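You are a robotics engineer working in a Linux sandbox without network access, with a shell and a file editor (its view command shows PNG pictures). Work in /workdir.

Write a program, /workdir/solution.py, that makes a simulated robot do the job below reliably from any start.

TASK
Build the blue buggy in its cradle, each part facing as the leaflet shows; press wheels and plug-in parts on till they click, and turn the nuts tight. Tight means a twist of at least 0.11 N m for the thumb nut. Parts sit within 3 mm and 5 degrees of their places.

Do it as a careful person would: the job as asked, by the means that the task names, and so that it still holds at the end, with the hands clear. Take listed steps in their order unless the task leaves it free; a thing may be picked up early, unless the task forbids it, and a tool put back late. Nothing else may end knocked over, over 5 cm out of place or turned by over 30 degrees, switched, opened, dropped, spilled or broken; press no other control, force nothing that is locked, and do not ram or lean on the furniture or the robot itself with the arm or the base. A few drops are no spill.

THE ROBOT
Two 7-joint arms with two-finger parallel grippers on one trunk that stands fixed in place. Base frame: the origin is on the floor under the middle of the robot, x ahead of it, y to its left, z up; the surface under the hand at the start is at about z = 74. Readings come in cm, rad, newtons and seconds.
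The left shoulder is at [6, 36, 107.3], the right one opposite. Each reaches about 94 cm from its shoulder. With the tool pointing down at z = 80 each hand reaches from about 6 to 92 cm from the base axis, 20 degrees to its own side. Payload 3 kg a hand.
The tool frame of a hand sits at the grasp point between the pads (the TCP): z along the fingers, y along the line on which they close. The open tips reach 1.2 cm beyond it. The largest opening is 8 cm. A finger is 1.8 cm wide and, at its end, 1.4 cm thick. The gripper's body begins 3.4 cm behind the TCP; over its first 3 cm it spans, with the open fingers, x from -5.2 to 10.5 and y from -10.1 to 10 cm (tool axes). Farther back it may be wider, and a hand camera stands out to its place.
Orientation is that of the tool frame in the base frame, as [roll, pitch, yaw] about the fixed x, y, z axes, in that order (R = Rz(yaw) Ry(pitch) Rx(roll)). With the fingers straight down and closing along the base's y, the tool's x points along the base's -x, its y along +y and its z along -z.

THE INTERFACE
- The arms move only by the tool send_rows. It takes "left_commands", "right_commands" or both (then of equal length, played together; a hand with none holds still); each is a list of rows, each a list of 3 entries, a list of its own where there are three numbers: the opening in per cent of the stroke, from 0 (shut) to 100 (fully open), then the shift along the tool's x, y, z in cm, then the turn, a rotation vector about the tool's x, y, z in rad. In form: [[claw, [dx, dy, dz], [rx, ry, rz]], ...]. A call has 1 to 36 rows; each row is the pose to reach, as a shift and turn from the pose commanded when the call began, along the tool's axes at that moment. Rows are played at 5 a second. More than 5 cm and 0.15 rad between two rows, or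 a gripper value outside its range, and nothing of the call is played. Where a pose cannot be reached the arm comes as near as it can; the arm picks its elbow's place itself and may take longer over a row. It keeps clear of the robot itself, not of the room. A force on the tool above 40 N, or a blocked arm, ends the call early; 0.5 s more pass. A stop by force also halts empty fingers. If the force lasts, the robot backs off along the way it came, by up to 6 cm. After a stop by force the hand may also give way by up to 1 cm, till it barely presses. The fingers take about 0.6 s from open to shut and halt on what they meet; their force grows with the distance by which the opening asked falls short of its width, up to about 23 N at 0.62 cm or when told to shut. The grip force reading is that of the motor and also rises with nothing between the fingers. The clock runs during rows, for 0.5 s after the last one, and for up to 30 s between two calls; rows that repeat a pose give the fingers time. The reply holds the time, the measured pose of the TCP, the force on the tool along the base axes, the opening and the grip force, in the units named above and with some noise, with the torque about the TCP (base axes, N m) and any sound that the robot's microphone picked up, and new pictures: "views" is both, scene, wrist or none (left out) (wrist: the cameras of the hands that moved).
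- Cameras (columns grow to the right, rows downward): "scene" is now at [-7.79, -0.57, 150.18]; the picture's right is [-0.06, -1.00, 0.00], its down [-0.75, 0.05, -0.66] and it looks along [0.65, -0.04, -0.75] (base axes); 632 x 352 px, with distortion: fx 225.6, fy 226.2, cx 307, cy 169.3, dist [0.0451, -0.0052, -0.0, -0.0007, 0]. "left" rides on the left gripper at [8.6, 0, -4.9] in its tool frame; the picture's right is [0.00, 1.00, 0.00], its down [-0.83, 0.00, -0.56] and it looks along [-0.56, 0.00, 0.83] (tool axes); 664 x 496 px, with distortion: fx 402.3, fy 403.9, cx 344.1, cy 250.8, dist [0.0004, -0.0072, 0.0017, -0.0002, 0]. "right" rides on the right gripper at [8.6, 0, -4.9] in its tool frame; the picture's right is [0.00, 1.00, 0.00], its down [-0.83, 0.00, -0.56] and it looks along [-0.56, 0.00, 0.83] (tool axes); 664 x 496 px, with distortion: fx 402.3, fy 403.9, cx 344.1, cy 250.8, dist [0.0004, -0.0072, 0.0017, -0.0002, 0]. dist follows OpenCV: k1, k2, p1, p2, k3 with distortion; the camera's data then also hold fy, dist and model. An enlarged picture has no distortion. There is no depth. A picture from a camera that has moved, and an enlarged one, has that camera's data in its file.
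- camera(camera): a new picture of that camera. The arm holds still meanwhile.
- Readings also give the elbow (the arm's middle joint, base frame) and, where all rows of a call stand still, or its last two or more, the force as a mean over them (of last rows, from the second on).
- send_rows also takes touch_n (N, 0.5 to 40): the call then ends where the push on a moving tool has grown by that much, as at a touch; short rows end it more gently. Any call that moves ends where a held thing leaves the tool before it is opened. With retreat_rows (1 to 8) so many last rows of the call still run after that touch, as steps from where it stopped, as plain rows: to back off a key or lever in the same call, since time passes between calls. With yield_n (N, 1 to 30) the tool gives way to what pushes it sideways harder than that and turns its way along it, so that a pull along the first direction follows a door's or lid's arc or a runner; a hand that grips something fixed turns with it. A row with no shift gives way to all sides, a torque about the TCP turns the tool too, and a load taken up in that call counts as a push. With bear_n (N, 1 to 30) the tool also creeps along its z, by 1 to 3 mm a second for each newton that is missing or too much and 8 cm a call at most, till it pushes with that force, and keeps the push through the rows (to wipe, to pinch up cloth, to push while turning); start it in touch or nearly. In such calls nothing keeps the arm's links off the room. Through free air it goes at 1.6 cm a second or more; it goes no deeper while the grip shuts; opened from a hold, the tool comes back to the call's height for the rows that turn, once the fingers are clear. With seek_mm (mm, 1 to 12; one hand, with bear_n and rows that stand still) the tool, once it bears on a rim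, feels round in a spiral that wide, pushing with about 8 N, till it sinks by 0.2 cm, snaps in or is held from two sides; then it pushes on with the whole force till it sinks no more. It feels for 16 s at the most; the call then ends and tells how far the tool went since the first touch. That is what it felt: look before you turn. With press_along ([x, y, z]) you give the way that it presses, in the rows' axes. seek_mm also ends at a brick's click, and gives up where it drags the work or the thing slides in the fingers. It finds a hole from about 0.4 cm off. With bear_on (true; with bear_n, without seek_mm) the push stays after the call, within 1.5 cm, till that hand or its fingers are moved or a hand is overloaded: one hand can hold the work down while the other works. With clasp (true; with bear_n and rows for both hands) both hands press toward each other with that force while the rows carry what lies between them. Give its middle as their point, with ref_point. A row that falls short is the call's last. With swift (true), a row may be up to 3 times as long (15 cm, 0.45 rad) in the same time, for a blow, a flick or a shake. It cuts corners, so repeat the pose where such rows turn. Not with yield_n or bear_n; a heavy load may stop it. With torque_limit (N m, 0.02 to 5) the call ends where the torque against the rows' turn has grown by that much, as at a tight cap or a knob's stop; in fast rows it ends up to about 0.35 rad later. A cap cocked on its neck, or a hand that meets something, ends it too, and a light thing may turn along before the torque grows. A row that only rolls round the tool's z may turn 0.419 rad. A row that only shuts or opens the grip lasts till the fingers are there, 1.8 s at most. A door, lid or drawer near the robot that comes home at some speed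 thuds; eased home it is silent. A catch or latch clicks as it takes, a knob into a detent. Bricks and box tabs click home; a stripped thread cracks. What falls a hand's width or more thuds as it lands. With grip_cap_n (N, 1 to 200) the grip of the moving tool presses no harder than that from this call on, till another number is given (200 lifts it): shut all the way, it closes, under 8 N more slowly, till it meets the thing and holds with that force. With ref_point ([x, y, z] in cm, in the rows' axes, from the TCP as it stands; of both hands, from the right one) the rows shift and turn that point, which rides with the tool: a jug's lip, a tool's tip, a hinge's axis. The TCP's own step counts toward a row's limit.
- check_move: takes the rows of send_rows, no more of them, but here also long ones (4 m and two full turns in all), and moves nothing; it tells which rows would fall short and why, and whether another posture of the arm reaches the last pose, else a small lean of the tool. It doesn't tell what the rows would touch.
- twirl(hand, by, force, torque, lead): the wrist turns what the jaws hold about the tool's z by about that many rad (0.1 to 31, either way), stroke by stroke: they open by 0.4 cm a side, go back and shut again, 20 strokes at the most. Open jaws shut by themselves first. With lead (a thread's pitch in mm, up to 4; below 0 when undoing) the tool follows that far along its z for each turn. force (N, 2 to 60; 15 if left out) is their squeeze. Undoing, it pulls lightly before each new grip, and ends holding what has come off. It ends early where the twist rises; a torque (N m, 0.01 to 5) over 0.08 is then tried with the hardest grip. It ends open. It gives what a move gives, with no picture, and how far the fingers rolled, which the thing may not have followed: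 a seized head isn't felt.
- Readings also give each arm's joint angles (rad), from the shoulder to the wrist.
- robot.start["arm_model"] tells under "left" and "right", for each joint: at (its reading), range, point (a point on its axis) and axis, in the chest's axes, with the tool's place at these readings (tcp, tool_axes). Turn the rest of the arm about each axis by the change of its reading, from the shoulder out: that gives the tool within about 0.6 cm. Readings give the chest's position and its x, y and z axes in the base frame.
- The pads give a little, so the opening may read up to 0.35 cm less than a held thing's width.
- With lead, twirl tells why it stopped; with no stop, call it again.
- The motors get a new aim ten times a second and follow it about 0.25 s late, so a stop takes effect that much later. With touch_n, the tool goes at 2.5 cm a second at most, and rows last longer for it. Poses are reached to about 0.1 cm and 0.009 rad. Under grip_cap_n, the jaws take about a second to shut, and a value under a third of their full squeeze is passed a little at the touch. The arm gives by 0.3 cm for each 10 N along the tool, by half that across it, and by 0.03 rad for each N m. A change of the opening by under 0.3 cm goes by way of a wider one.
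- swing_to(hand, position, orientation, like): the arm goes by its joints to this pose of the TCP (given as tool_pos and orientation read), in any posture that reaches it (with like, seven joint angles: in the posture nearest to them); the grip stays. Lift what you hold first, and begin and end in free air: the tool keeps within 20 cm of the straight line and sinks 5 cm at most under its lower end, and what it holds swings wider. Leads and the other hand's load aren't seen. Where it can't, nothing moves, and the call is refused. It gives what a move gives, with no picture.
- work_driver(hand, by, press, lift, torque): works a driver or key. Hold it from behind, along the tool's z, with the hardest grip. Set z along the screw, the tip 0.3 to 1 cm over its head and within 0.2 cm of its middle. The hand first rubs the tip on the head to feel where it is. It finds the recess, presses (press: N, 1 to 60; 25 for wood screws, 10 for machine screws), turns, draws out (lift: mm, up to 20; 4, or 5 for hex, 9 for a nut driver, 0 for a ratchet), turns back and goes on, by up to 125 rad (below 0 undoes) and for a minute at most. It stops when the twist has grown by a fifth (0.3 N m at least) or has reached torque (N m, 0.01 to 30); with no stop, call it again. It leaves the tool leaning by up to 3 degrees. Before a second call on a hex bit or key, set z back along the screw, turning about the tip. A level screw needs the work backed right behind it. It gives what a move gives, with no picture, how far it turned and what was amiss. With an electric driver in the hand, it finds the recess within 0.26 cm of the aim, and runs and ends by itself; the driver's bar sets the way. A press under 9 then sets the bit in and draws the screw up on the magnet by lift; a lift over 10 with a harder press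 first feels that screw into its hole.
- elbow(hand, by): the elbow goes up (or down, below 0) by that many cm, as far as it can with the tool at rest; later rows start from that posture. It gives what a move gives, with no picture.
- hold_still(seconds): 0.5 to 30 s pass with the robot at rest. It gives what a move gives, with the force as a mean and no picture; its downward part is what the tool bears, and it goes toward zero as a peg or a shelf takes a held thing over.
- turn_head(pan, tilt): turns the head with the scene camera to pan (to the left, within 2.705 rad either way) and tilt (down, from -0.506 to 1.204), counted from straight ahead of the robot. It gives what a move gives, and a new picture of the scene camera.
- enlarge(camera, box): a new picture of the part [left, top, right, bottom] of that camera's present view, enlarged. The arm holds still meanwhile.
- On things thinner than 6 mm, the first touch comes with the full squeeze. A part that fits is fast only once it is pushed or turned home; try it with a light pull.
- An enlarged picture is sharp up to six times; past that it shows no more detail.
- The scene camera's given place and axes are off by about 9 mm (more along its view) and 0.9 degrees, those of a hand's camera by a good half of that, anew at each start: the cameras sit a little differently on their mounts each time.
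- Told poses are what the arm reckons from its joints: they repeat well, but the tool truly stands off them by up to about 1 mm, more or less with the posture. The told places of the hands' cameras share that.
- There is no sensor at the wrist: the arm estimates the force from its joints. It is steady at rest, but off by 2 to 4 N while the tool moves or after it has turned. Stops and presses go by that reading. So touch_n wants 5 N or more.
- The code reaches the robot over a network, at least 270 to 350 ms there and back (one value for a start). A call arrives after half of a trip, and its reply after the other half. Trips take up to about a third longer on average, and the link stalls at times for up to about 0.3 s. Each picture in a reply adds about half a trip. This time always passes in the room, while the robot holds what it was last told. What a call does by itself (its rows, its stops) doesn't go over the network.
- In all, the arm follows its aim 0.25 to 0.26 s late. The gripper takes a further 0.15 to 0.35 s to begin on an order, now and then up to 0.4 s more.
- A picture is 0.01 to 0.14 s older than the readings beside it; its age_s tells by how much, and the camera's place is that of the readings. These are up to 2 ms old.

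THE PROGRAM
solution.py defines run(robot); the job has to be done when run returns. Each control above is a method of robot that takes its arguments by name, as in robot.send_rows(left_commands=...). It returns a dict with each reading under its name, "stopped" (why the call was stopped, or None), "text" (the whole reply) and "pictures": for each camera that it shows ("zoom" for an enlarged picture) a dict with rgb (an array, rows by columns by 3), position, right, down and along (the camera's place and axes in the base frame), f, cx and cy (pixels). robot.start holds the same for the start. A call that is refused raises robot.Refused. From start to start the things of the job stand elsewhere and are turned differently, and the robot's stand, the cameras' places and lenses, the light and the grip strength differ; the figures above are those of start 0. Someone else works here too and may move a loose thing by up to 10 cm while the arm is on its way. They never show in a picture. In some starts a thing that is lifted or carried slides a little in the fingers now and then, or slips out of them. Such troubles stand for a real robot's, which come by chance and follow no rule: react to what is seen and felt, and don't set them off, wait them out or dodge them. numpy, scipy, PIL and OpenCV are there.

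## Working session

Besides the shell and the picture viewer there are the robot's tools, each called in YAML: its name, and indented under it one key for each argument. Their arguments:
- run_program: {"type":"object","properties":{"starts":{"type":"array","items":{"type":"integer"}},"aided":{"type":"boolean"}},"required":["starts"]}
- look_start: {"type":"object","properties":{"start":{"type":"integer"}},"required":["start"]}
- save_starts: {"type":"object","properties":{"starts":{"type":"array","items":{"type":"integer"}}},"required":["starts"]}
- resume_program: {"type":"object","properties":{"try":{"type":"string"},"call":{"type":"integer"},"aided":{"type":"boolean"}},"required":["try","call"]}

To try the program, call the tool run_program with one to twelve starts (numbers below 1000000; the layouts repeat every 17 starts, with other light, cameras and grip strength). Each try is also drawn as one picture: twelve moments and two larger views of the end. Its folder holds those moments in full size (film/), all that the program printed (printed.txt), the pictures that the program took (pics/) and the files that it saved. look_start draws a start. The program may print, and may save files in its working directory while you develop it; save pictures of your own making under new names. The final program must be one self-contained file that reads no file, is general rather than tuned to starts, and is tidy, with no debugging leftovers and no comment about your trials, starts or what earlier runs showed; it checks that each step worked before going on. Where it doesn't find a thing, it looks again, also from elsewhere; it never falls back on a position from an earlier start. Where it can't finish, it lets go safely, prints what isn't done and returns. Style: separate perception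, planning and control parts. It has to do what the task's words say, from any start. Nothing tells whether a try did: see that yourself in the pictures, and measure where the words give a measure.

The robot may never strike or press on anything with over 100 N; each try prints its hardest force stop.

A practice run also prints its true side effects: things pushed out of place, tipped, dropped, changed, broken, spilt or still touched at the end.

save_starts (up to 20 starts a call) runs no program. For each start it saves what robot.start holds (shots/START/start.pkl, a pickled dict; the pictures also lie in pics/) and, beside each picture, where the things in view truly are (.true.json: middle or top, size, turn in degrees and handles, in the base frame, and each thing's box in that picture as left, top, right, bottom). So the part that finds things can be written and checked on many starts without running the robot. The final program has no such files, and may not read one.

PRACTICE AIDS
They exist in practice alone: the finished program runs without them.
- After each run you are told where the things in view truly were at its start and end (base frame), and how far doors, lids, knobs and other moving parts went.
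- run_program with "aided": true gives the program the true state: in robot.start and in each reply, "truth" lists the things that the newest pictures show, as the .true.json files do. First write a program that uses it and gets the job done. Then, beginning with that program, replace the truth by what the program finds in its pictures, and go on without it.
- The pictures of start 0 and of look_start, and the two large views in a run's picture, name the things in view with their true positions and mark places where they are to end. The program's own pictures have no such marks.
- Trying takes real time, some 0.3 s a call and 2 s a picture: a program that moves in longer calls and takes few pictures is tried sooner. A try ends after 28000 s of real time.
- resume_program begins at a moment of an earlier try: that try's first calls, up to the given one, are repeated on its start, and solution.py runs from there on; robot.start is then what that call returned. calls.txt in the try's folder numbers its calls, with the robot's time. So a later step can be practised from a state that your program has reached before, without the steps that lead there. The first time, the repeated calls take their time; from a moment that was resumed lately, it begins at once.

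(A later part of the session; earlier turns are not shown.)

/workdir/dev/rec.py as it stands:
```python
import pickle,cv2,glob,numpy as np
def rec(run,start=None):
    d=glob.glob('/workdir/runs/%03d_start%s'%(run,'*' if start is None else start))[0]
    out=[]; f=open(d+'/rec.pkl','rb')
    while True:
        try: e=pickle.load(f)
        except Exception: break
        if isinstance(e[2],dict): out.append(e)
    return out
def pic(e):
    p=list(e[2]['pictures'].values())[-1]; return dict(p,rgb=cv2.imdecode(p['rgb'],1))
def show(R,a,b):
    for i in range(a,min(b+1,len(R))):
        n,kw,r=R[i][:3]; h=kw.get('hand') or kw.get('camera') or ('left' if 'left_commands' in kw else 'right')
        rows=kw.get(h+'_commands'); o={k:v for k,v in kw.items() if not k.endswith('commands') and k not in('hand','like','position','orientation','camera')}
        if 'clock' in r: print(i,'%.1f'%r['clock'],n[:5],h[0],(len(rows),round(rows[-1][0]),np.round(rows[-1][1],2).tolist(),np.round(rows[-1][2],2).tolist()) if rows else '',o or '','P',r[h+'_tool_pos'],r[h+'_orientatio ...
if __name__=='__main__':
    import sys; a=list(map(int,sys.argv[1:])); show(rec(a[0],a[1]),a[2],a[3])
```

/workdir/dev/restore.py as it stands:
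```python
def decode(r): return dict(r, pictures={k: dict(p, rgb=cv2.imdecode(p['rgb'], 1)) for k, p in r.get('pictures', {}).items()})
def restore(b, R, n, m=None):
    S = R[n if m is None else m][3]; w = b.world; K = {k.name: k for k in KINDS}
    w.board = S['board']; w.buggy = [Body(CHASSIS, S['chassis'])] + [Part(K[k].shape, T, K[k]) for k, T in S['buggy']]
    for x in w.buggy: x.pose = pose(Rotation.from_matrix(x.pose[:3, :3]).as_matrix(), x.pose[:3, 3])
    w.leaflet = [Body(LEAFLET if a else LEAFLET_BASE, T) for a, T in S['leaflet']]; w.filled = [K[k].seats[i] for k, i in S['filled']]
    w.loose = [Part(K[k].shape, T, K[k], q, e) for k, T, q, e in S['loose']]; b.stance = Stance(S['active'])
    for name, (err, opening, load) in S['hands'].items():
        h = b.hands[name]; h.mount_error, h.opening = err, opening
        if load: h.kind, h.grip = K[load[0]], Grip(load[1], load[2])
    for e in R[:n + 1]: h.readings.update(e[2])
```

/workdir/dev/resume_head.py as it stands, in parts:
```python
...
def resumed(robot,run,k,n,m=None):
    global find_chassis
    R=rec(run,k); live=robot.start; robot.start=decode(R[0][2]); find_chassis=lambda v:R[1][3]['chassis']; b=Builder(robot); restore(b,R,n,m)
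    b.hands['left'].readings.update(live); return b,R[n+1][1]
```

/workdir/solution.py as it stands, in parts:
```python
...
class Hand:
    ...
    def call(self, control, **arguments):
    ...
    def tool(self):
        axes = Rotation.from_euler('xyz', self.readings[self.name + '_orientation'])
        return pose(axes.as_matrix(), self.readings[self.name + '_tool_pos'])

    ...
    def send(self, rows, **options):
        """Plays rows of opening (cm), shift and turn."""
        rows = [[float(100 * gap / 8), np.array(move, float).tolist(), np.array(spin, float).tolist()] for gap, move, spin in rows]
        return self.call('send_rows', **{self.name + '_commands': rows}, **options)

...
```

```bash
cd /workdir && for d in runs/030_* runs/026_*; do echo "== $d"; grep -B8 "seated driver" $d/log.txt | grep -E "gap|held|send_rows|push" | tail -4 | cut -c1-130; done; cat dev/resume_head.py; grep -n -i -A12 "^DRIVER\|^COMPUTER" src/b_kit.py | head -60
```

```text
== runs/030_start35
370 1026s held [0.03 0.02 -0.04] [-0. -0.4 -0.1] q [0.88 0.88] err [0. 0.08 0.01]
372 1029s held [0.02 -0.01 -0.01] [0. -0.3 -0. ] q [0.89 0.89] err [0.04 0.05 -0.03]
373 1034s send_rows stopped in row 17 (right hand): TOUCH heard: snap F [0.4, -1.1, -0.1]
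373 1034s push True [-0.01 -0.03 0.01] [0.1 0.3 -0.4] dF [0.8 -1.8 -0.5]
== runs/030_start41
400 1115s held [0.03 -0.02 -0.04] [0.2 -0.4 -0.2] q [0.94 0.94] err [0.01 -0.03 0.02]
402 1118s held [0.03 0.02 0.03] [0.1 -0. -0.1] q [0.93 0.93] err [-0.09 -0.01 0.03]
403 1123s send_rows None heard: snap F [-1.9, -2.7, 9.4]
403 1123s push True [-0.01 0.03 0.02] [0. -0.2 -0.4] dF [1.2 -3.9 9.4]
== runs/030_start42
498 1370s held [-0.04 0.03 -0.12] [0.3 0.1 -0.1] q [0.69 0.72] err [-0.04 -0.02 0.06]
500 1372s held [-0.02 -0.01 -0.03] [0.1 -0. 0.1] q [0.67 0.69] err [-0.02 -0.03 0.01]
501 1378s send_rows None heard: snap, pop F [-2.7, -1.9, 7.5]
501 1378s push True [-0.03 0.02 0.01] [-0. -0.1 -0.2] dF [4.5 1.9 11.9]
== runs/030_start43
549 1461s held [-0.03 -0.03 -0.06] [0.1 0.4 0. ] q [0.87 0.88] err [0.07 0.03 -0.02]
551 1464s held [-0.02 0.01 -0.05] [-0.1 0.3 -0. ] q [0.9 0.9] err [0.05 -0.03 0.01]
552 1469s send_rows None heard: snap, pop F [-1.1, -1.2, 7.9]
552 1469s push True [0.07 -0.02 -0.01] [0.3 -0.2 -0. ] dF [-1.1 -1.3 7.7]
== runs/030_start46
365 1054s held [-0.07 0.06 -0.08] [0. 0.5 0.2] q [0.86 0.86] err [0.06 -0.02 0. ]
367 1057s held [-0.03 -0.06 -0.03] [-0.1 0.3 -0.1] q [0.84 0.84] err [0.06 -0.03 0.04]
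368 1063s send_rows stopped in row 17 (right hand): TOUCH heard: snap F [0.8, -2.4, -0.1]
368 1063s push True [0.06 -0.02 0. ] [-0.1 0. 0.1] dF [1.4 -2.4 -0.9]
== runs/030_start47
365 1032s held [-0.01 0.06 0.23] [0.1 -0.4 0.3] q [0.63 0.89] err [0.03 0.06 -0.03]
367 1035s held [-0.02 -0.01 -0.06] [0.2 -0.5 -0.2] q [0.91 0.92] err [-0.03 0.11 0.05]
368 1040s send_rows None heard: snap F [1.5, -2.9, 9.3]
368 1040s push True [0.11 0.01 -0. ] [0.2 0.3 -0.2] dF [1.9 -2.4 9. ]
== runs/030_start48
393 1073s held [-0.05 0. -0.06] [-0.2 0.1 0.2] q [0.86 0.88] err [0.09 0.03 0.01]
395 1076s held [-0.01 0.01 -0.02] [-0.1 -0.1 0. ] q [0.77 0.83] err [0.09 -0.06 0.01]
396 1081s send_rows stopped in row 17 (left hand): TOUCH heard: snap F [0.3, 0.0, 1.3]
396 1081s push True [0.04 0.02 0. ] [-0.1 -0. -0.3] dF [-0.1 1.9 4. ]
== runs/030_start56
429 1170s send_rows stopped in row 11 (right hand): TOUCH F [0.1, -1.4, -1.2]
430 1172s send_rows stopped in row 7 (right hand): it sank and bears again, or is held from two sides heard: snap F [0.5, -1.1, 0.
430 1172s SEEK [0.03 -0.05 -0.46] [0. 0.4 0.1] heard: snap stopped in row 7 (right hand): it sank and bears again, or is held from
430 1172s push True [0. -0. -0.03] [0.1 0.1 -0. ] dF [2.5 -1.6 0.1]
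== runs/030_start64
402 1106s held [-0.06 -0.02 -0.11] [0.1 0.4 -0.3] q [0.74 0.74] err [0.09 0.03 0.04]
404 1109s held [0.01 0.04 0.01] [-0.1 0. 0.1] q [0.74 0.74] err [0. 0.04 0.08]
405 1115s send_rows stopped in row 16 (right hand): TOUCH heard: snap, pop F [-0.6, 0.4, 0.7]
405 1115s push True [0.02 -0. -0.01] [-0. -0.3 0.1] dF [-0.6 2.1 -1.5]
== runs/030_start66
389 1084s held [-0.03 -0.01 -0.02] [0. 0. -0.] q [0.76 0.77] err [0.01 -0.02 0.06]
391 1086s held [0. -0.01 -0.02] [0. 0.1 -0. ] q [0.69 0.69] err [-0. 0.06 0.03]
392 1092s send_rows None heard: snap F [-2.5, -2.9, 8.1]
392 1092s push True [-0.04 -0.01 -0.02] [0.2 0. -0.1] dF [0.1 -3.6 8.7]
== runs/026_start36
439 1225s held [0.02 -0. 0.25] [0.4 1. -0.1] q [0.65 0.74] err [-0.06 0.06 -0.06]
441 1228s held [0.01 -0. 0. ] [0.1 0.3 0. ] q [0.7 0.7] err [-0.04 0.04 -0.04]
442 1234s send_rows stopped in row 17 (right hand): TOUCH heard: snap, pop F [0.4, -1.2, 1.6]
442 1234s push True [0.03 0.01 0.03] [0. -0.2 -0. ] dF [0.3 -1.9 1.4]
== runs/026_start37
374 1016s held [0. 0.09 -0.14] [-0.5 0.3 0.4] q [0.99 0.99] err [0.03 0. -0.02]
376 1019s held [0.05 -0.04 -0.01] [0. 0. -0.1] q [0.99 0.99] err [-0.04 0.04 0.03]
377 1025s send_rows stopped in row 17 (right hand): TOUCH heard: snap F [0.9, 0.6, 1.1]
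377 1025s push True [0. 0.01 0. ] [-0.1 -0.1 0.1] dF [2.6 2. -0.3]
== runs/026_start44
390 1050s held [0.04 0.09 -0.04] [0.1 -0. 0.2] q [0.88 0.88] err [0.05 0.13 -0.01]
392 1053s held [0.01 -0.04 -0.06] [0.1 0.1 -0.3] q [0.9 0.89] err [0. 0.06 0.05]
393 1058s send_rows None heard: snap F [1.0, -1.2, 8.6]
393 1058s push True [0.14 0.03 -0.04] [-0.1 0. -0.2] dF [2.4 0.3 9.1]
== runs/026_start45
381 1068s held [0.02 -0.03 -0.01] [-0.1 0. -0. ] q [0.83 0.83] err [0.02 0.07 0.07]
382 1074s send_rows stopped in row 17 (left hand): TOUCH heard: snap F [1.0, 0.1, 0.7]
382 1074s push True [0.01 -0.02 0.01] [-0.4 0.1 0.2] dF [1. 1.1 -0.5]
383 1076s send_rows None heard: pop F [1.0, 0.0, 0.5]
== runs/026_start46
352 1014s held [-0.08 0.04 -0.06] [0.1 0.2 0. ] q [0.84 0.84] err [-0. -0.01 0.04]
354 1017s held [-0.05 0.01 -0.01] [0.1 -0. -0.3] q [0.84 0.85] err [0.06 -0.01 -0.03]
355 1022s send_rows None heard: snap, pop F [-0.2, -3.1, 7.8]
355 1022s push True [0.04 -0.01 0.01] [-0.4 0. -0.1] dF [-0.4 -4.6 7.5]
== runs/026_start47
396 1090s held [-0.06 0.02 -0.11] [-0.2 0. 0.2] q [0.9 0.9] err [0.1 0.02 -0.03]
398 1093s held [0.02 0.02 -0.01] [-0.3 0. 0.2] q [0.9 0.89] err [0.11 0.03 0.02]
399 1098s send_rows stopped in row 16 (right hand): TOUCH heard: snap, pop F [0.4, -0.8, 1.6]
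399 1098s push True [0.05 -0.01 -0.05] [0.1 0. -0.3] dF [1.5 -0.9 0.6]
== runs/026_start50
412 1169s held [-0.09 0.08 -0.12] [0. 0.1 0.1] q [0.76 0.76] err [-0.04 -0.06 0.03]
414 1172s held [0.05 -0.02 0.06] [0.2 0.1 -0. ] q [0.77 0.77] err [-0.07 -0.09 0.06]
415 1178s send_rows stopped in row 17 (right hand): TOUCH heard: snap F [-0.4, -1.3, -0.3]
415 1178s push True [0.01 0.04 0.06] [-0.1 0.1 -0.1] dF [0. -3.3 -1.7]
== runs/026_start55
405 1125s held [0.02 0. -0.04] [-0.2 -0.4 0.2] q [0.91 0.91] err [0.03 0.01 0.01]
407 1128s held [-0.03 0.03 -0.01] [-0.1 -0.1 0. ] q [0.9 0.89] err [0.04 0.1 0.03]
408 1133s send_rows stopped in row 17 (right hand): TOUCH heard: snap F [0.5, -1.6, 1.0]
408 1133s push True [0.06 -0.02 -0.01] [-0.3 -0.2 -0. ] dF [2.1 -6.8 2.3]
== runs/026_start57
400 1040s held [-0.02 -0.02 -0.03] [0.1 -0.4 -0.1] q [0.74 0.75] err [0.02 -0.02 0.01]
402 1042s held [-0.03 0.05 -0.04] [0.2 -0.2 -0. ] q [0.71 0.73] err [-0. 0.02 -0.02]
403 1047s send_rows None heard: snap F [-0.1, -2.4, 8.9]
403 1047s push True [0.08 0.02 -0.03] [-0.1 -0.3 0.1] dF [4.4 0. 7.4]
== runs/026_start68
398 1092s held [-0.09 -0.05 -0.13] [0. 0.2 -0.1] q [0.86 0.88] err [-0.08 -0.03 -0.02]
400 1094s held [0.03 0.02 -0.01] [-0.1 -0.2 0. ] q [0.85 0.86] err [-0.04 0.01 -0.02]
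401 1100s send_rows None heard: snap F [-1.8, -1.8, 7.3]
401 1100s push True [-0.01 0.02 -0.05] [0.1 0.2 0. ] dF [-3.5 -3.7 11.3]

import sys; sys.path.insert(0,'/workdir/dev')
from rec import rec
K={k.name:k for k in KINDS}
exec(open('/workdir/dev/restore.py').read())
def resumed(robot,run,k,n,m=None):
    global find_chassis
    R=rec(run,k); live=robot.start; robot.start=decode(R[0][2]); find_chassis=lambda v:R[1][3]['chassis']; b=Builder(robot); restore(b,R,n,m)
    b.hands['left'].readings.update(live); return b,R[n+1][1]
69:COMPUTER = Shape(
70-    [block(3.3, 2.1, (0.8, 0.96), 'green'), block((1.95, 3.25), 0.7, (0.96, 1.7), 'steel'),
71-     block((-1.8, 1.0), 0.6, (0.96, 1.4), 'black'), block((-1.5, 0.7), 0.3, (1.4, 2.0), 'black'),
72-     block((-3, -2.1), 0.55, (0.96, 1.1), 'black'), block(1.74, 0.64, (0.1, 0.8), 'black')]
73-    + [block((-3.1, 1.9), (1.82 * s, 2.1 * s), (0.96, 1.8), 'black') for s in SIDES]
74-    + [rod(2.9 * a, 1.7 * b, (0, 0.8), 0.21, 'brass') for a in SIDES for b in SIDES], 0.3)
75:DRIVER = Shape(
76-    [block(2.2, 1.7, (0.8, 0.96), 'red'), block((-2.05, -1.35), 1.2, (0.96, 1.8), 'blue'),
77-     block(0.8, 0.8, (0.96, 2.3), 'steel'), block(1.38, 0.58, (0, 0.8), 'black')]
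78-    + [rod(1.6, 0.9 * s, (0.96, 1.7), 0.32, 'black') for s in SIDES], 0.25)
79-SENSOR = Shape(
80-    [block(0.45, 2.2, (0.8, 2.9), 'teal', fillet=0.1), block((-0.78, 0.58), 1.38, (0, 0.8), 'black')]
81-    + [solid for s in SIDES for solid in (rod((-1.05, -0.45), 1.25 * s, 1.85, 0.75, 'steel'),
82-                                          rod((-1.06, -1), 1.25 * s, 1.85, 0.6, 'black'))], 0.25)
83-STRIP = Shape(
84-    [block(2.8, 0.55, (0.8, 1.6), 'white', fillet=0.12), block(2.18, 0.58, (0, 0.8), 'white')]
85-    + [block((x - 0.25, x + 0.25), 0.25, (1.6, 1.63), 'amber', outlined=False) for x in (-2.1, -0.7, 0.7, 2.1)], 0.25)
86-
87-
```

```bash
cd /workdir && cat src/b_kit.py
```

```text
# ======================================================================================
# The kit
# ======================================================================================
# A part's axes are those that it has on the finished buggy: x to the rear and z up. Seats
# are given from the middle of the top of the chassis plate.

# A paint, relative to the grey mat under the same light: log brightness, its spread,
# (R - G) and (G - B) as shares of R + G + B, and the spread of its saturation.
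PAINTS = {
    'mat': (-0.03, 0.16, 0.002, 0.003, 0.008), 'wood': (0.13, 0.22, 0.103, 0.106, 0.008),
    'paper': (0.42, 0.3, 0.031, 0.03, 0.02), 'white': (0.1, 0.45, 0.042, 0.045, 0.02),
    'black': (-1.45, 0.5, 0.008, -0.01, 0.01), 'steel': (-0.1, 0.45, 0.026, 0.02, 0.02),
    'yellow': (-0.12, 0.4, 0.123, 0.3, 0.03), 'brass': (-0.25, 0.45, 0.148, 0.257, 0.02),
    'red': (-0.42, 0.32, 0.35, 0.03, 0.11), 'green': (-0.72, 0.35, -0.18, 0.18, 0.08),
    'teal': (-0.55, 0.4, -0.22, 0.03, 0.04), 'blue': (-0.1, 0.25, -0.14, -0.208, 0.03),
    'amber': (0.38, 0.22, 0.062, 0.14, 0.035)}
PAINT_NAMES = list(PAINTS)
SIDES = (1, -1)
POSTS = [(x, y) for x in (5.8, -5.8) for y in (3.6, -3.6)]
TABLE_HEIGHT = 74.0
TABLE_LEVEL, BOARD_LEVEL, DECK_LEVEL = -4.4, -2.6, 4.2

TABLE = Shape([block((-20, 50), 62, (TABLE_LEVEL - 3, TABLE_LEVEL), 'wood')])
SURROUNDS = Shape([block(90, (65, 90), 90, 'wood'), block(90, (-90, -63), (-9, 28), 'wood')])
BOARD = Shape(
    [block((-15, 17), 34, (BOARD_LEVEL - 0.02, BOARD_LEVEL), 'mat'),
     block((-15, 17), 34, (TABLE_LEVEL, BOARD_LEVEL - 0.02), 'wood', outlined=False)], 1.5)
CRADLE = Shape(
    [block(6.6, 3.6, (BOARD_LEVEL, -0.4), 'wood')]
    + [block((7.2 * s, 7.7 * s), 1.5, (BOARD_LEVEL, 0), 'wood') for s in SIDES]
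    + [block((2.05, 4.45), (5 * s, 5.5 * s), (BOARD_LEVEL, 0), 'wood') for s in SIDES], 0.6)
PEGS = Shape([rod(x, y, (BOARD_LEVEL, BOARD_LEVEL + 0.8), 0.24, 'wood')
              for x, y in [(-7.5, 21), (-7.5, -21), *itertools.product((1.5, 6.5), (24, 28.5))]])
LEAFLET = Shape([block((0, 0.3), 21, (0.4, 30.1), 'paper'), block((0, 2), 20, (0.4, 27), 'paper', outlined=False)], 1.5)
LEAFLET_FOOT = Shape([block((0, 0.3), 21, (0.4, 4), 'paper'), block((0.1, 0.2), 25, (-3, 4), 'wood')])
LEAFLET_BASE = Shape([block((0, 16), 21.3, (0, 0.3), 'paper')])
LEAFLET_LEAN = turn(29.5 * DEG * Y)

CHASSIS = Shape(
    [block(7, 4.8, (-0.4, 0), 'blue', fillet=0.08), block((-6.2, -5.55), 0.3, (0, 0.02), 'white', outlined=False)]
    + [rod(x, y, (-0.2, 5.2), 0.23, 'steel', fillet=0.15) for x, y in POSTS]
    + [solid for s in SIDES for solid in (
        block(4.91, (1.26 * s, 1.5 * s), (0, 0.8), 'black'),
        block((4.66 * s, 4.91 * s), 1.5, (0, 0.8), 'black'),
        block((-4.0, -0.1), (2.27 * s, 2.57 * s), (0, 1.48), 'black'),
        block((-4.0, -0.1), (4.58 * s, 4.8 * s), (0, 0.6), 'black'),
        block((-4.26, -3.96), (2.27 * s, 4.8 * s), (0, 0.9), 'black'),
        block((2.55, 2.85), (2.27 * s, 4.8 * s), (0, 0.9), 'black'))], 0.5)
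DECK = Shape(
    [block(7, 4.8, (-0.4, 0), 'blue', fillet=0.06), block((-3.8, -3.35), 0.25, (0, 0.02), 'white', outlined=False),
     block((-0.9, 2.9), 0.7, (0, 0.5), 'black'), block((-0.5, 2.5), 0.4, (0.5, 1.1), 'black'),
     block((-6.1, -5.5), 1, (0, 0.6), 'black')]
    + [block(1.8, (4.0 * s, 4.4 * s), (0, 0.6), 'black') for s in SIDES]
    + [block((-3.7, 1.9), (2.87 * s, 4.27 * s), (-1.95, -0.4), 'black') for s in SIDES]
    + [rod(x, y, (0, 0.005), 0.29, 'black') for x, y in POSTS], 0.5)
MOTOR = Shape(
    [block((-3.2, 0.6), 0.95, 1.1, 'yellow', fillet=0.2), block((0.6, 2.7), 0.8, 1, 'steel', fillet=0.45),
     block((2.7, 3.2), 0.7, 0.9, 'black', fillet=0.2),
     rod(-2.1, (0.95, 1.35), 0, 0.43, 'yellow'), rod(-2.1, (1.25, 2.15), 0, 0.27, 'white', fillet=0.1)], 0.3)
BATTERY = Shape([block(4.6, 1.2, 1.65, 'white', fillet=0.25)], 0.4)
SPACER = Shape([rod(0, 0, (-1.9, 1.9), 0.6, 'white'), rod(0, 0, (-1.905, 1.905), 0.27, 'black')], 0.2)
NUT = Shape([rod(0, 0, (0.3, 1.2), 1, 'brass'), rod(0, 0, (0, 0.3), 0.6, 'brass'),
             rod(0, 0, (1, 1.205), 0.28, 'black'), rod(0, 0, (-0.005, 0.2), 0.33, 'black')], 0.2)
WHEEL = Shape([rod(0, 0, (0.4, 1.4), 2.9, 'black'), rod(0, 0, (0.395, 1.405), 2.4, 'yellow'),
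               rod(0, 0, (1, 1.41), 0.6, 'black'), rod(0, 0, (0, 0.4), 0.65, 'yellow'),
               rod(0, 0, (-0.005, 0.2), 0.33, 'black')], 0.35)
COMPUTER = Shape(
    [block(3.3, 2.1, (0.8, 0.96), 'green'), block((1.95, 3.25), 0.7, (0.96, 1.7), 'steel'),
     block((-1.8, 1.0), 0.6, (0.96, 1.4), 'black'), block((-1.5, 0.7), 0.3, (1.4, 2.0), 'black'),
     block((-3, -2.1), 0.55, (0.96, 1.1), 'black'), block(1.74, 0.64, (0.1, 0.8), 'black')]
    + [block((-3.1, 1.9), (1.82 * s, 2.1 * s), (0.96, 1.8), 'black') for s in SIDES]
    + [rod(2.9 * a, 1.7 * b, (0, 0.8), 0.21, 'brass') for a in SIDES for b in SIDES], 0.3)
DRIVER = Shape(
    [block(2.2, 1.7, (0.8, 0.96), 'red'), block((-2.05, -1.35), 1.2, (0.96, 1.8), 'blue'),
     block(0.8, 0.8, (0.96, 2.3), 'steel'), block(1.38, 0.58, (0, 0.8), 'black')]
    + [rod(1.6, 0.9 * s, (0.96, 1.7), 0.32, 'black') for s in SIDES], 0.25)
SENSOR = Shape(
    [block(0.45, 2.2, (0.8, 2.9), 'teal', fillet=0.1), block((-0.78, 0.58), 1.38, (0, 0.8), 'black')]
    + [solid for s in SIDES for solid in (rod((-1.05, -0.45), 1.25 * s, 1.85, 0.75, 'steel'),
                                          rod((-1.06, -1), 1.25 * s, 1.85, 0.6, 'black'))], 0.25)
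STRIP = Shape(
    [block(2.8, 0.55, (0.8, 1.6), 'white', fillet=0.12), block(2.18, 0.58, (0, 0.8), 'white')]
    + [block((x - 0.25, x + 0.25), 0.25, (1.6, 1.63), 'amber', outlined=False) for x in (-2.1, -0.7, 0.7, 2.1)], 0.25)


@dataclass
class Pinch:
    """A spot at which the pads can take a part, and how far past that spot the fingertips may reach."""
    centre: tuple
    axis: np.ndarray
    width: float
    bites: tuple
    cost: float = 0.0


def spins(count):
    """Evenly spaced turns about z."""
    return np.array([turn(Z * 2 * np.pi * k / count) for k in range(count)])


@dataclass(eq=False)
class Kind:
    """A kind of part: how it looks, where the fingers may take it and how it goes on.

    travel is the length over which it goes home and thread the last of that, which takes turning.
    twins are the turns that leave it as it is. A squat part rights itself if it is set down askew.
    lettering is the height of the print on the sides of a part that has no other up and down.
    """
    name: str
    shape: Shape
    paint: str
    seats: list
    pinches: list
    travel: float
    joint: str = 'rests'
    twins: np.ndarray = field(default_factory=lambda: spins(1))
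    squat: bool = False
    lettering: float = 0.0
    thread: float = 0.0

    def outward(self, seat):
        """The direction in which the part would come off a seat."""
        return seat[:3, 2] if abs(seat[2, 2]) < 0.5 else Z


OVER = turn(np.pi * X)
ROUND = spins(24)
KINDS = [
    Kind('motor', MOTOR, 'yellow', [shift((-0.705, 3.575, 1.1)), shift((-0.705, -3.575, 1.1)) @ OVER],
         [Pinch((x, 0, 0.85 * s), Y, 1.9, (0.3, 0.13), cost) for x, cost in ((-2.2, 0.1), (-1.1, 0), (-0.3, 0.1)) for s in SIDES]
         + [Pinch((0, 0, 0), X, 6.4, (0.5,), 0.5), Pinch((-1.1, 0, 0), Z, 2.2, (0.5,), 0.5)],
         1.5, squat=True),
    Kind('battery', BATTERY, 'white', [shift((0, 0, 1.65))],
         [Pinch((x, 0, 1.15 * s), Y, 2.4, (0.4, 0.2), 0.15 * abs(x)) for x in (0, 2, -2) for s in SIDES]
         + [Pinch((2 * s, 0, 0), Z, 3.3, (0.6,), 0.3) for s in SIDES],
         2.3, twins=spins(2), lettering=0.3),
    Kind('spacer', SPACER, 'white', [shift((x, y, 1.9)) for x, y in POSTS],
         [Pinch((0, 0, 1.2), Y, 1.2, (0.8, 0.4))],
         5.2, twins=np.r_[ROUND, ROUND @ OVER]),
    Kind('deck', DECK, 'blue', [shift((0, 0, DECK_LEVEL))],
         [Pinch((x, 0, 0.3), Y, 1.4, (0.15,), 0.3 * x) for x in (0.1, 1.1, 2.1)] + [Pinch((1, 0, 0.3), X, 3.8, (0.15,), 0.6)]
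         + [Pinch((0, 3.57 * s, -1.3), Y, 1.4, (0.5,), 0.5) for s in SIDES],
         1.6),
    Kind('nut', NUT, 'brass', [shift((x, y, DECK_LEVEL)) for x, y in POSTS],
         [Pinch((0, 0, 0.75), Y, 2, (0.45, 0.2, -0.03))],
         1.0, 'screws', ROUND, squat=True, thread=0.48),
    Kind('wheel', WHEEL, 'yellow', [shift((-2.805, 4.9 * s, 1.1)) @ turn(-s * np.pi / 2 * X) for s in SIDES],
         [Pinch((0, 0, 0.9), Y, 5.8, (0.55, 0.35))],
         0.85, 'clicks', ROUND, squat=True),
    Kind('computer', COMPUTER, 'green', [shift((1, 0, 4.7))],
         [Pinch((0, 0, 1.35), Y, 4.2, (0.6, 0.3)), Pinch((0, 0, 0.9), X, 6.6, (0.5,), 0.6)],
         0.6, 'clicks', squat=True),
    Kind('driver', DRIVER, 'red', [shift((0.6, 0, 6.1))],
         [Pinch((0, 0, 1.8), Y, 1.6, (0.5, 0.25)), Pinch((0, 0, 0.88), Y, 3.4, (0.25,), 0.5),
          Pinch((0, 0, 0.88), X, 4.4, (0.3,), 0.5), Pinch((0, 0, 0.35), Y, 1.16, (0.25,), 0.2)],
         0.6, 'clicks'),
    Kind('sensor', SENSOR, 'teal', [shift((-5.7, 0, 4.25))],
         [Pinch((-0.05, 0, 2.2), Y, 4.4, (0.65, 0.4))] + [Pinch((-0.3, s, 1.9), X, 1.5, (0.55,), 0.6) for s in SIDES],
         0.6, 'clicks'),
    Kind('strip', STRIP, 'white', [shift((0, 4.2 * s, 4.25)) for s in SIDES],
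         [Pinch((x, 0, 1.15), Y, 1.16, (0.5, 0.25), 0.3 * abs(x)) for x in (0, 2, -2)]
         + [Pinch((0, 0, 1.23), X, 5.6, (0.5,), 0.3)],
         0.6, 'clicks', spins(2), squat=True)]


def finger_thickness(z):
    return np.interp(z, (-2.9, 1.2), (2.65, 1.4))


@functools.cache
def fingers(gap):
    """The two fingers in the tool frame, that far apart."""
    return Shape([block(0.9, (gap / 2 * s, (gap / 2 + finger_thickness(np.mean(z))) * s), z, 'black')
                  for s in SIDES for z in ((0.4, 1.2), (-1.2, 0.4), (-3.4, -1.2))])


PALM = Shape([block(1.9, 10.1, (-9.5, -3.4), 'white'), block((-5.2, -1.9), 1.6, (-8.2, -4.6), 'black'),
              block((7.6, 10.5), 1.4, (-8, -4.5), 'black'), block((1.9, 7.6), 0.6, (-8, -6), 'black'),
              rod(0, 0, (-16, -9.5), 5, 'white')], 1.0)
TRUNK = Shape([rod(0, 0, (0, 160), 10.5, 'white')])
HAND_BOUNDS = Shape([block((-7, 10.5), 10, (-35, 1.2), 'white')])
CAMERA_MOUNT = shift((8.6, 0, -4.9)) @ turn(-34.2 * DEG * Y) @ turn(90 * DEG * Z)
```

```bash
cd /workdir && cat dev/restore.py && cat dev/trailer.py | head -120
```

```text
def decode(r): return dict(r, pictures={k: dict(p, rgb=cv2.imdecode(p['rgb'], 1)) for k, p in r.get('pictures', {}).items()})
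def restore(b, R, n, m=None):
    S = R[n if m is None else m][3]; w = b.world; K = {k.name: k for k in KINDS}
    w.board = S['board']; w.buggy = [Body(CHASSIS, S['chassis'])] + [Part(K[k].shape, T, K[k]) for k, T in S['buggy']]
    for x in w.buggy: x.pose = pose(Rotation.from_matrix(x.pose[:3, :3]).as_matrix(), x.pose[:3, 3])
    w.leaflet = [Body(LEAFLET if a else LEAFLET_BASE, T) for a, T in S['leaflet']]; w.filled = [K[k].seats[i] for k, i in S['filled']]
    w.loose = [Part(K[k].shape, T, K[k], q, e) for k, T, q, e in S['loose']]; b.stance = Stance(S['active'])
    for name, (err, opening, load) in S['hands'].items():
        h = b.hands[name]; h.mount_error, h.opening = err, opening
        if load: h.kind, h.grip = K[load[0]], Grip(load[1], load[2])
    for e in R[:n + 1]: h.readings.update(e[2])


# ---- development harness (not part of the final program)
import os, time, pickle, traceback, sys
cv2.setNumThreads(1)
np.set_printoptions(suppress=True, precision=2, linewidth=250)
_LOG = open(os.environ.get('DEVLOG', 'log.txt'), 'w'); _S = {'clock': 0, 'n': 0, 't0': time.time(), 'truth': [], 'depth': 0}
_NAMES = {'drive motor':'motor','buggy battery':'battery','deck spacer':'spacer','upper deck':'deck','drive wheel':'wheel','thumb nut':'nut','computer board':'computer','driver board':'driver','range finder':'sensor','light bar':'strip'}
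def _say(*a): print('%d %.0fs' % (_S['n'], _S['clock']), ' '.join(' '.join(map(str, a)).split()).replace('[ ', '['), file=_LOG, flush=True)
def _rpy(T): return Rotation.from_matrix(T[:3, :3]).as_euler('xyz', degrees=True).round().astype(int)
def _d(A, B):
    s = step_between(A, B); return '%s %s' % (s[:3].round(2), (s[3:] / DEG).round(1))
def _part(p):
    s = '%s %s %s q%.2f' % (p.kind.name, p.middle.round(1), _rpy(p.pose), p.quality)
    c = [t for t in _S['truth'] if _NAMES.get(t['name']) == p.kind.name]
    if c:
        t = min(c, key=lambda t: np.linalg.norm(t['centre'] - p.middle)); s += ' err%s' % (p.middle - t['centre']).round(2)
    return s
def _st(s): return '-' if not s else '%s lean%.0f w%.1f c%.1f' % (s.hand[0], np.arccos(np.clip(-s.tool[2, 2], -1, 1)) / DEG, s.grip.width, s.cost + s.grip.cost)
def _snap():
    b = _S.get('b')
    if not b: return None
    w = b.world
    return dict(board=w.board, chassis=w.chassis, leaflet=[(x.shape is LEAFLET, x.pose) for x in w.leaflet], buggy=[(p.kind.name, p.pose) for p in w.buggy[1:]],
                filled=[(k.name, i) for k in KINDS for i, s in enumerate(k.seats) if any(s is f for f in w.filled)], loose=[(p.kind.name, p.pose, p.quality, p.examined) for p in w.loose],
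                hands={n: (h.mount_error, h.opening, h.kind and (h.kind.name, h.grip.pose, h.grip.width)) for n, h in b.hands.items()}, active=b.stance.hand)
class _Rec:
    def __init__(s, robot):
        s._r = robot; s.start = robot.start; s.Refused = robot.Refused; s._f = open(os.environ.get('DEVREC', 'rec.pkl'), 'wb'); s._dump('start', {}, robot.start)
    def _dump(s, name, kw, r):
        if isinstance(r, dict): r = dict(r, pictures={k: dict(p, rgb=cv2.imencode('.png', p['rgb'])[1]) for k, p in r.get('pictures', {}).items()})
        pickle.dump((name, kw, r, _snap()), s._f); s._f.flush()
    def __getattr__(s, name):
        def f(**kw):
            try: r = getattr(s._r, name)(**kw)
            except s.Refused as e:
                _say('REFUSED', name, str(e)[:150]); s._dump(name, kw, str(e)); raise
            _S['n'] += 1; _S['clock'] = r.get('clock', _S['clock'])
            if r.get('pictures'): _S['truth'] = r.get('truth', [])
            s._dump(name, kw, r)
            heard = [l for l in r['text'].split('\n') if 'heard' in l]
            h = kw.get('hand') or ('left' if 'left_commands' in kw else 'right')
            if r['stopped'] or heard or name == 'twirl': _say('   ', name, str(r['stopped']).replace('the force on the tool changed by as much as was asked', 'TOUCH').split(';')[0], *heard, 'F', r.get(h + '_force'), r.get('fingers rolled', ''))
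            if os.path.exists('/workdir/STOP'): raise SystemExit
            return r
        return f
def _wrap(cls, name, before=None, after=None):
    f = getattr(cls, name)
    def g(self, *a, **k):
        m = before(self, *a, **k) if before else None
        r = f(self, *a, **k)
        if after: after(self, r, m, *a)
        return r
    setattr(cls, name, g)
_wrap(Trouble, '__init__', lambda s, m: _say('TROUBLE', m))
_wrap(World, 'take_stock', lambda s, v: list(s.loose), lambda s, r, m, v: ([_say('  found', _part(p)) for p in s.loose if p not in m and (m or p.quality < 0.7 or p.pose[2, 2] < .99 and p.kind.name not in ('spacer', 'motor'))], _say('stock: missing', [k.name for k in KINDS if s.missing(k)], 'chassis', s.chassis[:3, 3])))
_wrap(World, 'forget_absent', lambda s, v: list(s.loose), lambda s, r, m, v: [_say('  forgot', _part(p)) for p in m if p not in s.loose])
_wrap(World, 'examine', lambda s, p, v: p.pose, lambda s, r, m, p, v: _say('  examine', _part(p), len(v), 'moved %.2f %.2f' % mismatch(p.kind, m, p.pose)))
_wrap(World, 'confirm', lambda s, p, v: p.pose, lambda s, r, m, p, v: _say('  confirm', r, _part(p), _d(m, p.pose), 'q', np.array(_S['q'][:1] + [max(_S['q'][1:] or [0])])))
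_wrap(World, 'prepare', lambda s, *a: _S.update(q=[]))
_wrap(World, 'follow_buggy', lambda s, *a: s.chassis, lambda s, r, m, *a: _say('  buggy %.2f' % max(_S['fit'][-2:]), _d(s.board, s.chassis), r))
_wrap(World, 'find_held', lambda s, *a: _S.update(q=[]), lambda s, r, m, p, T, v: _say('  held', _d(inverse(T) @ p.pose @ shift(p.shape.middle), inverse(T) @ r.pose @ shift(p.shape.middle)), 'q', np.array(_S['q'][:1] + [max(_S['q'][1:])]), *_part(r).partition(' err')[1:]))
_wrap(World, 'find_seated', None, lambda s, r, m, k, seat, v: _say('  seated', k.name, _d(s.chassis @ seat @ shift(k.shape.middle), r.pose @ shift(k.shape.middle)), 'q%.2f' % r.quality))
_wrap(Planner, 'next_move', lambda s, *a, **k: time.process_time(), lambda s, m, t, *a: _say('PLAN', _part(m.part).partition(' err')[0] if m.part else None, '|', _st(m.take), '|', _st(m.leave), 'SPOT' if m.seat is None else m.seat[:2, 3], 'HANDOVER' if m.give else '', '%.0fs' % (time.process_time() - t)))
_wrap(Builder, 'push_home', lambda s, h, *a: h.force, lambda s, r, m, h, seat, goal, *a: _say('  push', r, _d(goal, h.tool), 'dF', h.force - m))
_wrap(Hand, 'close_on', None, lambda s, r, m, k, g: _say('  gap', s.gap, s.readings[s.name + '_grasp_force']))
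_wrap(Builder, '__init__', None, lambda s, *a: _S.update(b=s))
_wrap(Planner, 'route', None, lambda s, r, m, *a: r or len(a) > 5 or pickle.dump((_S['n'], _snap(), a[:4]), open('route%d.pkl' % _S['n'], 'wb')))
_wrap(Hand, 'seek', lambda s, *a: s.tool, lambda s, r, m, *a: _say('  SEEK', _d(m, s.tool), r['text'].partition('head pan')[2].partition('\n')[2][:300]))
_fit_edges = fit_edges
def fit_edges(*a, **k):
    f = _fit_edges(*a, **k); _S['fit'] = _S.get('fit', [])[-1:] + [f.agreement]; return f
_wrap(Builder, 'screw_down', None, lambda s, r, m, *a: _say('  SCREW', r))
_wrap(Hand, 'send', None, lambda s, r, m, *a: _S.update(gaps=_S.get('gaps', [])[-5:] + [(s.gap, r[s.name + '_wrist_torque'][2])]))
_wrap(Hand, 'slips_round', None, lambda s, r, m: _say('  slips', r, np.array(_S['gaps']).T))
_judge = judge
def judge(*a, **k):
    p = _judge(*a, **k); _S.setdefault('q', []).append(p.quality); return p
_run = run
_START = int(os.getcwd().rpartition('start')[2] or 0) if 'start' in os.getcwd() else 0
exec(open('/workdir/dev/opts.py').read())
def run(robot):
    try: _run(_Rec(robot))
    except SystemExit: pass
    except Exception: _LOG.write(traceback.format_exc()); print('CRASH')
    _say('END real %.0fs cpu %.0fs' % (time.time() - _S['t0'], time.process_time()))
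```

```bash
cd /workdir && cat > /tmp/x.py <<'EOF'

def _run(robot):
    P={}; exec(open('/workdir/dev/par.py').read(),P)
    n={42:500,43:551,64:404}[_START]
    b,kw=resumed(robot,30,_START,n)
    name='left' if 'left_commands' in kw else 'right'; h=b.hands[name]
    def show(tag,r): print(tag, r.get('heard'), (r['stopped'] or '')[:40], 'z %.2f'%h.tool[2,3], h.force, 'gap', h.gap, r[name+'_grasp_force'])
    if P.get('pre'): show('pre',h.send([(0,0*Z,0*Z)]*2, grip_cap_n=P['cap']))
    kw=dict(kw,grip_cap_n=P['cap'])
    show('push',h.call('send_rows',**kw))
    if P.get('pull'):
        show('grip',h.send([(0,0*Z,0*Z)]*3, grip_cap_n=18))
        for k in range(8): show('pull',h.send([(0,-0.08*Z,0*Z)]*3))
    else:
        show('open',h.send([(3,0*Z,0*Z)]))
EOF
echo "cap=8" > dev/par.py; cat src/*.py dev/trailer.py dev/resume_head.py /tmp/x.py > solution.py; python dev/rec.py 30 42 499 503 | cut -c1-900
```

```text
499 1372.5 send_ r (4, 0, [-0.35, -0.02, 2.05], [-0.0, -0.0, -0.01])  P [48.44, -3.91, 88.12] [3.141, -0.19, -0.014] F [-7.2, -3.8, -4.4] T 0.24 g 1.56 23.7 
501 1377.8 send_ r (17, 0, [-0.3, -0.03, 1.66], [-0.01, 0.01, 0.01]) {'touch_n': 11, 'grip_cap_n': 18} P [48.43, -3.86, 86.89] [3.136, -0.199, -0.028] F [-2.7, -1.9, 7.5] T -0.01 g 1.56 24.1 
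502 1379.6 send_ r (1, 31, [0.0, 0.0, 0.0], [0.0, 0.0, 0.0])  P [48.42, -3.87, 86.89] [3.136, -0.197, -0.028] F [-0.9, 0.7, -2.0] T -0.03 g 2.44 0.0 
503 1381.7 send_ r (6, 31, [0.98, 0.0, -4.9], [-0.0, -0.0, -0.0])  P [48.41, -3.86, 91.42] [3.136, -0.197, -0.028] F [-0.8, 0.2, -2.5] T -0.2 g 2.44 0.0 
```

resume_program:
  try: "030_start42"
  call: 500
  aided: true

```text
start 42: the program ran to its end; ended at 1380 s after 2 calls; force stops 0; side effects: none; picture: runs/031_start42/film.png
truly, at the start (base frame, cm): drive motor middle [41.6, 9.4, 76.9], turned 5.0 degrees; drive motor middle [41.6, -17.3, 76.9], turned 175.0 degrees; buggy battery middle [37.2, -12.3, 77.4], turned 93.0 degrees; deck spacer middle [32.2, 29.0, 75.9], turned -49.0 degrees; deck spacer middle [50.0, 27.9, 77.7], turned 26.0 degrees; deck spacer middle [69.1, 24.1, 75.9], turned 127.0 degrees; deck spacer middle [57.3, 12.2, 77.7], turned 107.0 degrees; upper deck middle [55.0, -19.0, 77.4], turned -90.0 degrees; drive wheel middle [39.2, 32.1, 75.3], turned 122.0 degrees; drive wheel middle [35.2, -1.7, 76.5], turned 147.0 degrees; thumb nut middle [52.5, 33.3, 74.6], turned -31.0 degrees; thumb nut middle [62.2, -1.2, 76.4], turned -174.0 degrees; thumb nut middle [31.6, 6.7, 74.9], turned 90.0 degrees; thumb nut middle [31.5, 14.8, 74.9], turned -96.0 degrees; computer board middle [40.9, -24.5, 76.8], turned 125.0 degrees; driver board middle [41.7, -42.5, 75.1], turned 45.0 degrees
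truly, at the end (base frame, cm): deck spacer middle [42.2, -0.2, 80.3], turned -143.0 degrees; deck spacer middle [53.8, -0.4, 80.3], turned 79.0 degrees; deck spacer middle [53.7, -7.6, 80.3], turned 86.0 degrees; upper deck middle [47.9, -3.9, 82.2], turned -91.0 degrees; drive wheel middle [45.3, 1.8, 79.5], turned 178.0 degrees; drive wheel middle [45.1, -9.4, 79.5], turned -1.0 degrees; thumb nut middle [42.2, -0.2, 83.2], turned -67.0 degrees; thumb nut middle [53.7, -7.6, 83.2], turned 7.0 degrees; thumb nut middle [42.1, -7.4, 83.2], turned 74.0 degrees; thumb nut middle [53.8, -0.4, 83.2], turned -82.0 degrees; computer board middle [48.9, -3.9, 84.1], turned -91.0 degrees; driver board middle [48.5, -3.9, 85.7], turned -92.0 degrees; range finder middle [61.3, -41.1, 74.8], turned 9.0 degrees; light bar middle [33.5, 23.3, 76.6], turned 138.0 degrees; light bar middle [62.9, 24.2, 76.6], turned -4.0 degrees; lower deck middle [47.9, -3.9, 80.1], turned -91.0 degrees
push snap  z 86.92 [-2.6 -2.5  7.2] gap 1.59 7.6
open None  z 86.92 [-0.5  0.2 -1.5] gap 2.99 0.1
```

```bash
cd /workdir; for a in "35 373" "41 403" "42 501" "43 552" "46 368" "47 368" "48 396" "56 429" "64 405" "66 392"; do set -- $a; echo -n "$1: "; python dev/rec.py 30 $1 $(($2-2)) $2 | sed 's/.* g /g /' | tr '\n' '|'; echo; done
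```

```text
35: g 1.52 26.9 |g 1.55 16.8 stopped in row 17 (right hand): the force on the tool change|
41: g 1.54 26.4 |g 1.54 16.1 |
42: g 1.56 23.7 |g 1.56 24.1 |
43: g 1.53 44.6 |g 1.55 19.7 |
46: g 1.52 38.3 |g 1.56 20.4 stopped in row 17 (right hand): the force on the tool change|
47: g 1.48 41.1 |g 1.56 17.9 |
48: g 1.55 21.7 |g 1.55 21.9 stopped in row 17 (left hand): the force on the tool changed|
56: g 1.52 31.9 |g 1.56 19.9 stopped in row 11 (right hand): the force on the tool change|
64: g 1.54 21.5 |g 1.54 21.5 stopped in row 16 (right hand): the force on the tool change|
66: g 1.53 38.5 |g 1.56 20.5 |
```

```bash
cd /workdir && echo "cap=13" > dev/par.py
```

```text
(no output)
```

resume_program:
  try: "030_start42"
  call: 500

```text
start 42: the program ran to its end; ended at 1379 s after 2 calls; force stops 0; side effects: none; picture: runs/032_start42/film.png
truly, at the start (base frame, cm): drive motor middle [41.6, 9.4, 76.9], turned 5.0 degrees; drive motor middle [41.6, -17.3, 76.9], turned 175.0 degrees; buggy battery middle [37.2, -12.3, 77.4], turned 93.0 degrees; deck spacer middle [32.2, 29.0, 75.9], turned -49.0 degrees; deck spacer middle [50.0, 27.9, 77.7], turned 26.0 degrees; deck spacer middle [69.1, 24.1, 75.9], turned 127.0 degrees; deck spacer middle [57.3, 12.2, 77.7], turned 107.0 degrees; upper deck middle [55.0, -19.0, 77.4], turned -90.0 degrees; drive wheel middle [39.2, 32.1, 75.3], turned 122.0 degrees; drive wheel middle [35.2, -1.7, 76.5], turned 147.0 degrees; thumb nut middle [52.5, 33.3, 74.6], turned -31.0 degrees; thumb nut middle [62.2, -1.2, 76.4], turned -174.0 degrees; thumb nut middle [31.6, 6.7, 74.9], turned 90.0 degrees; thumb nut middle [31.5, 14.8, 74.9], turned -96.0 degrees; computer board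 middle [40.9, -24.5, 76.8], turned 125.0 degrees; driver board middle [41.7, -42.5, 75.1], turned 45.0 degrees
truly, at the end (base frame, cm): drive motor middle [47.3, 0.2, 79.5], turned 80.0 degrees; deck spacer middle [53.8, -0.4, 80.3], turned 79.0 degrees; upper deck middle [47.9, -3.9, 82.2], turned -91.0 degrees; drive wheel middle [45.3, 1.8, 79.5], turned 178.0 degrees; drive wheel middle [45.0, -9.4, 79.5], turned -1.0 degrees; thumb nut middle [42.2, -0.2, 83.2], turned -67.0 degrees; thumb nut middle [53.6, -7.6, 83.2], turned 7.0 degrees; thumb nut middle [42.0, -7.4, 83.2], turned 74.0 degrees; thumb nut middle [53.8, -0.4, 83.2], turned -82.0 degrees; computer board middle [48.9, -3.9, 84.1], turned -91.0 degrees; driver board middle [48.5, -3.9, 85.7], turned -92.0 degrees; range finder middle [61.3, -41.1, 74.8], turned 9.0 degrees; light bar middle [33.5, 23.3, 76.6], turned 138.0 degrees; light bar middle [62.9, 24.2, 76.6], turned -4.0 degrees; lower deck middle [47.9, -3.9, 80.1], turned -91.0 degrees; grey project board middle [48.9, -4.0, 76.2], turned -90.0 degrees
push snap  z 86.91 [-2.6 -1.6  7.8] gap 1.56 12.3
open None  z 86.90 [-0.6  0.8 -1.3] gap 2.96 0.1
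```

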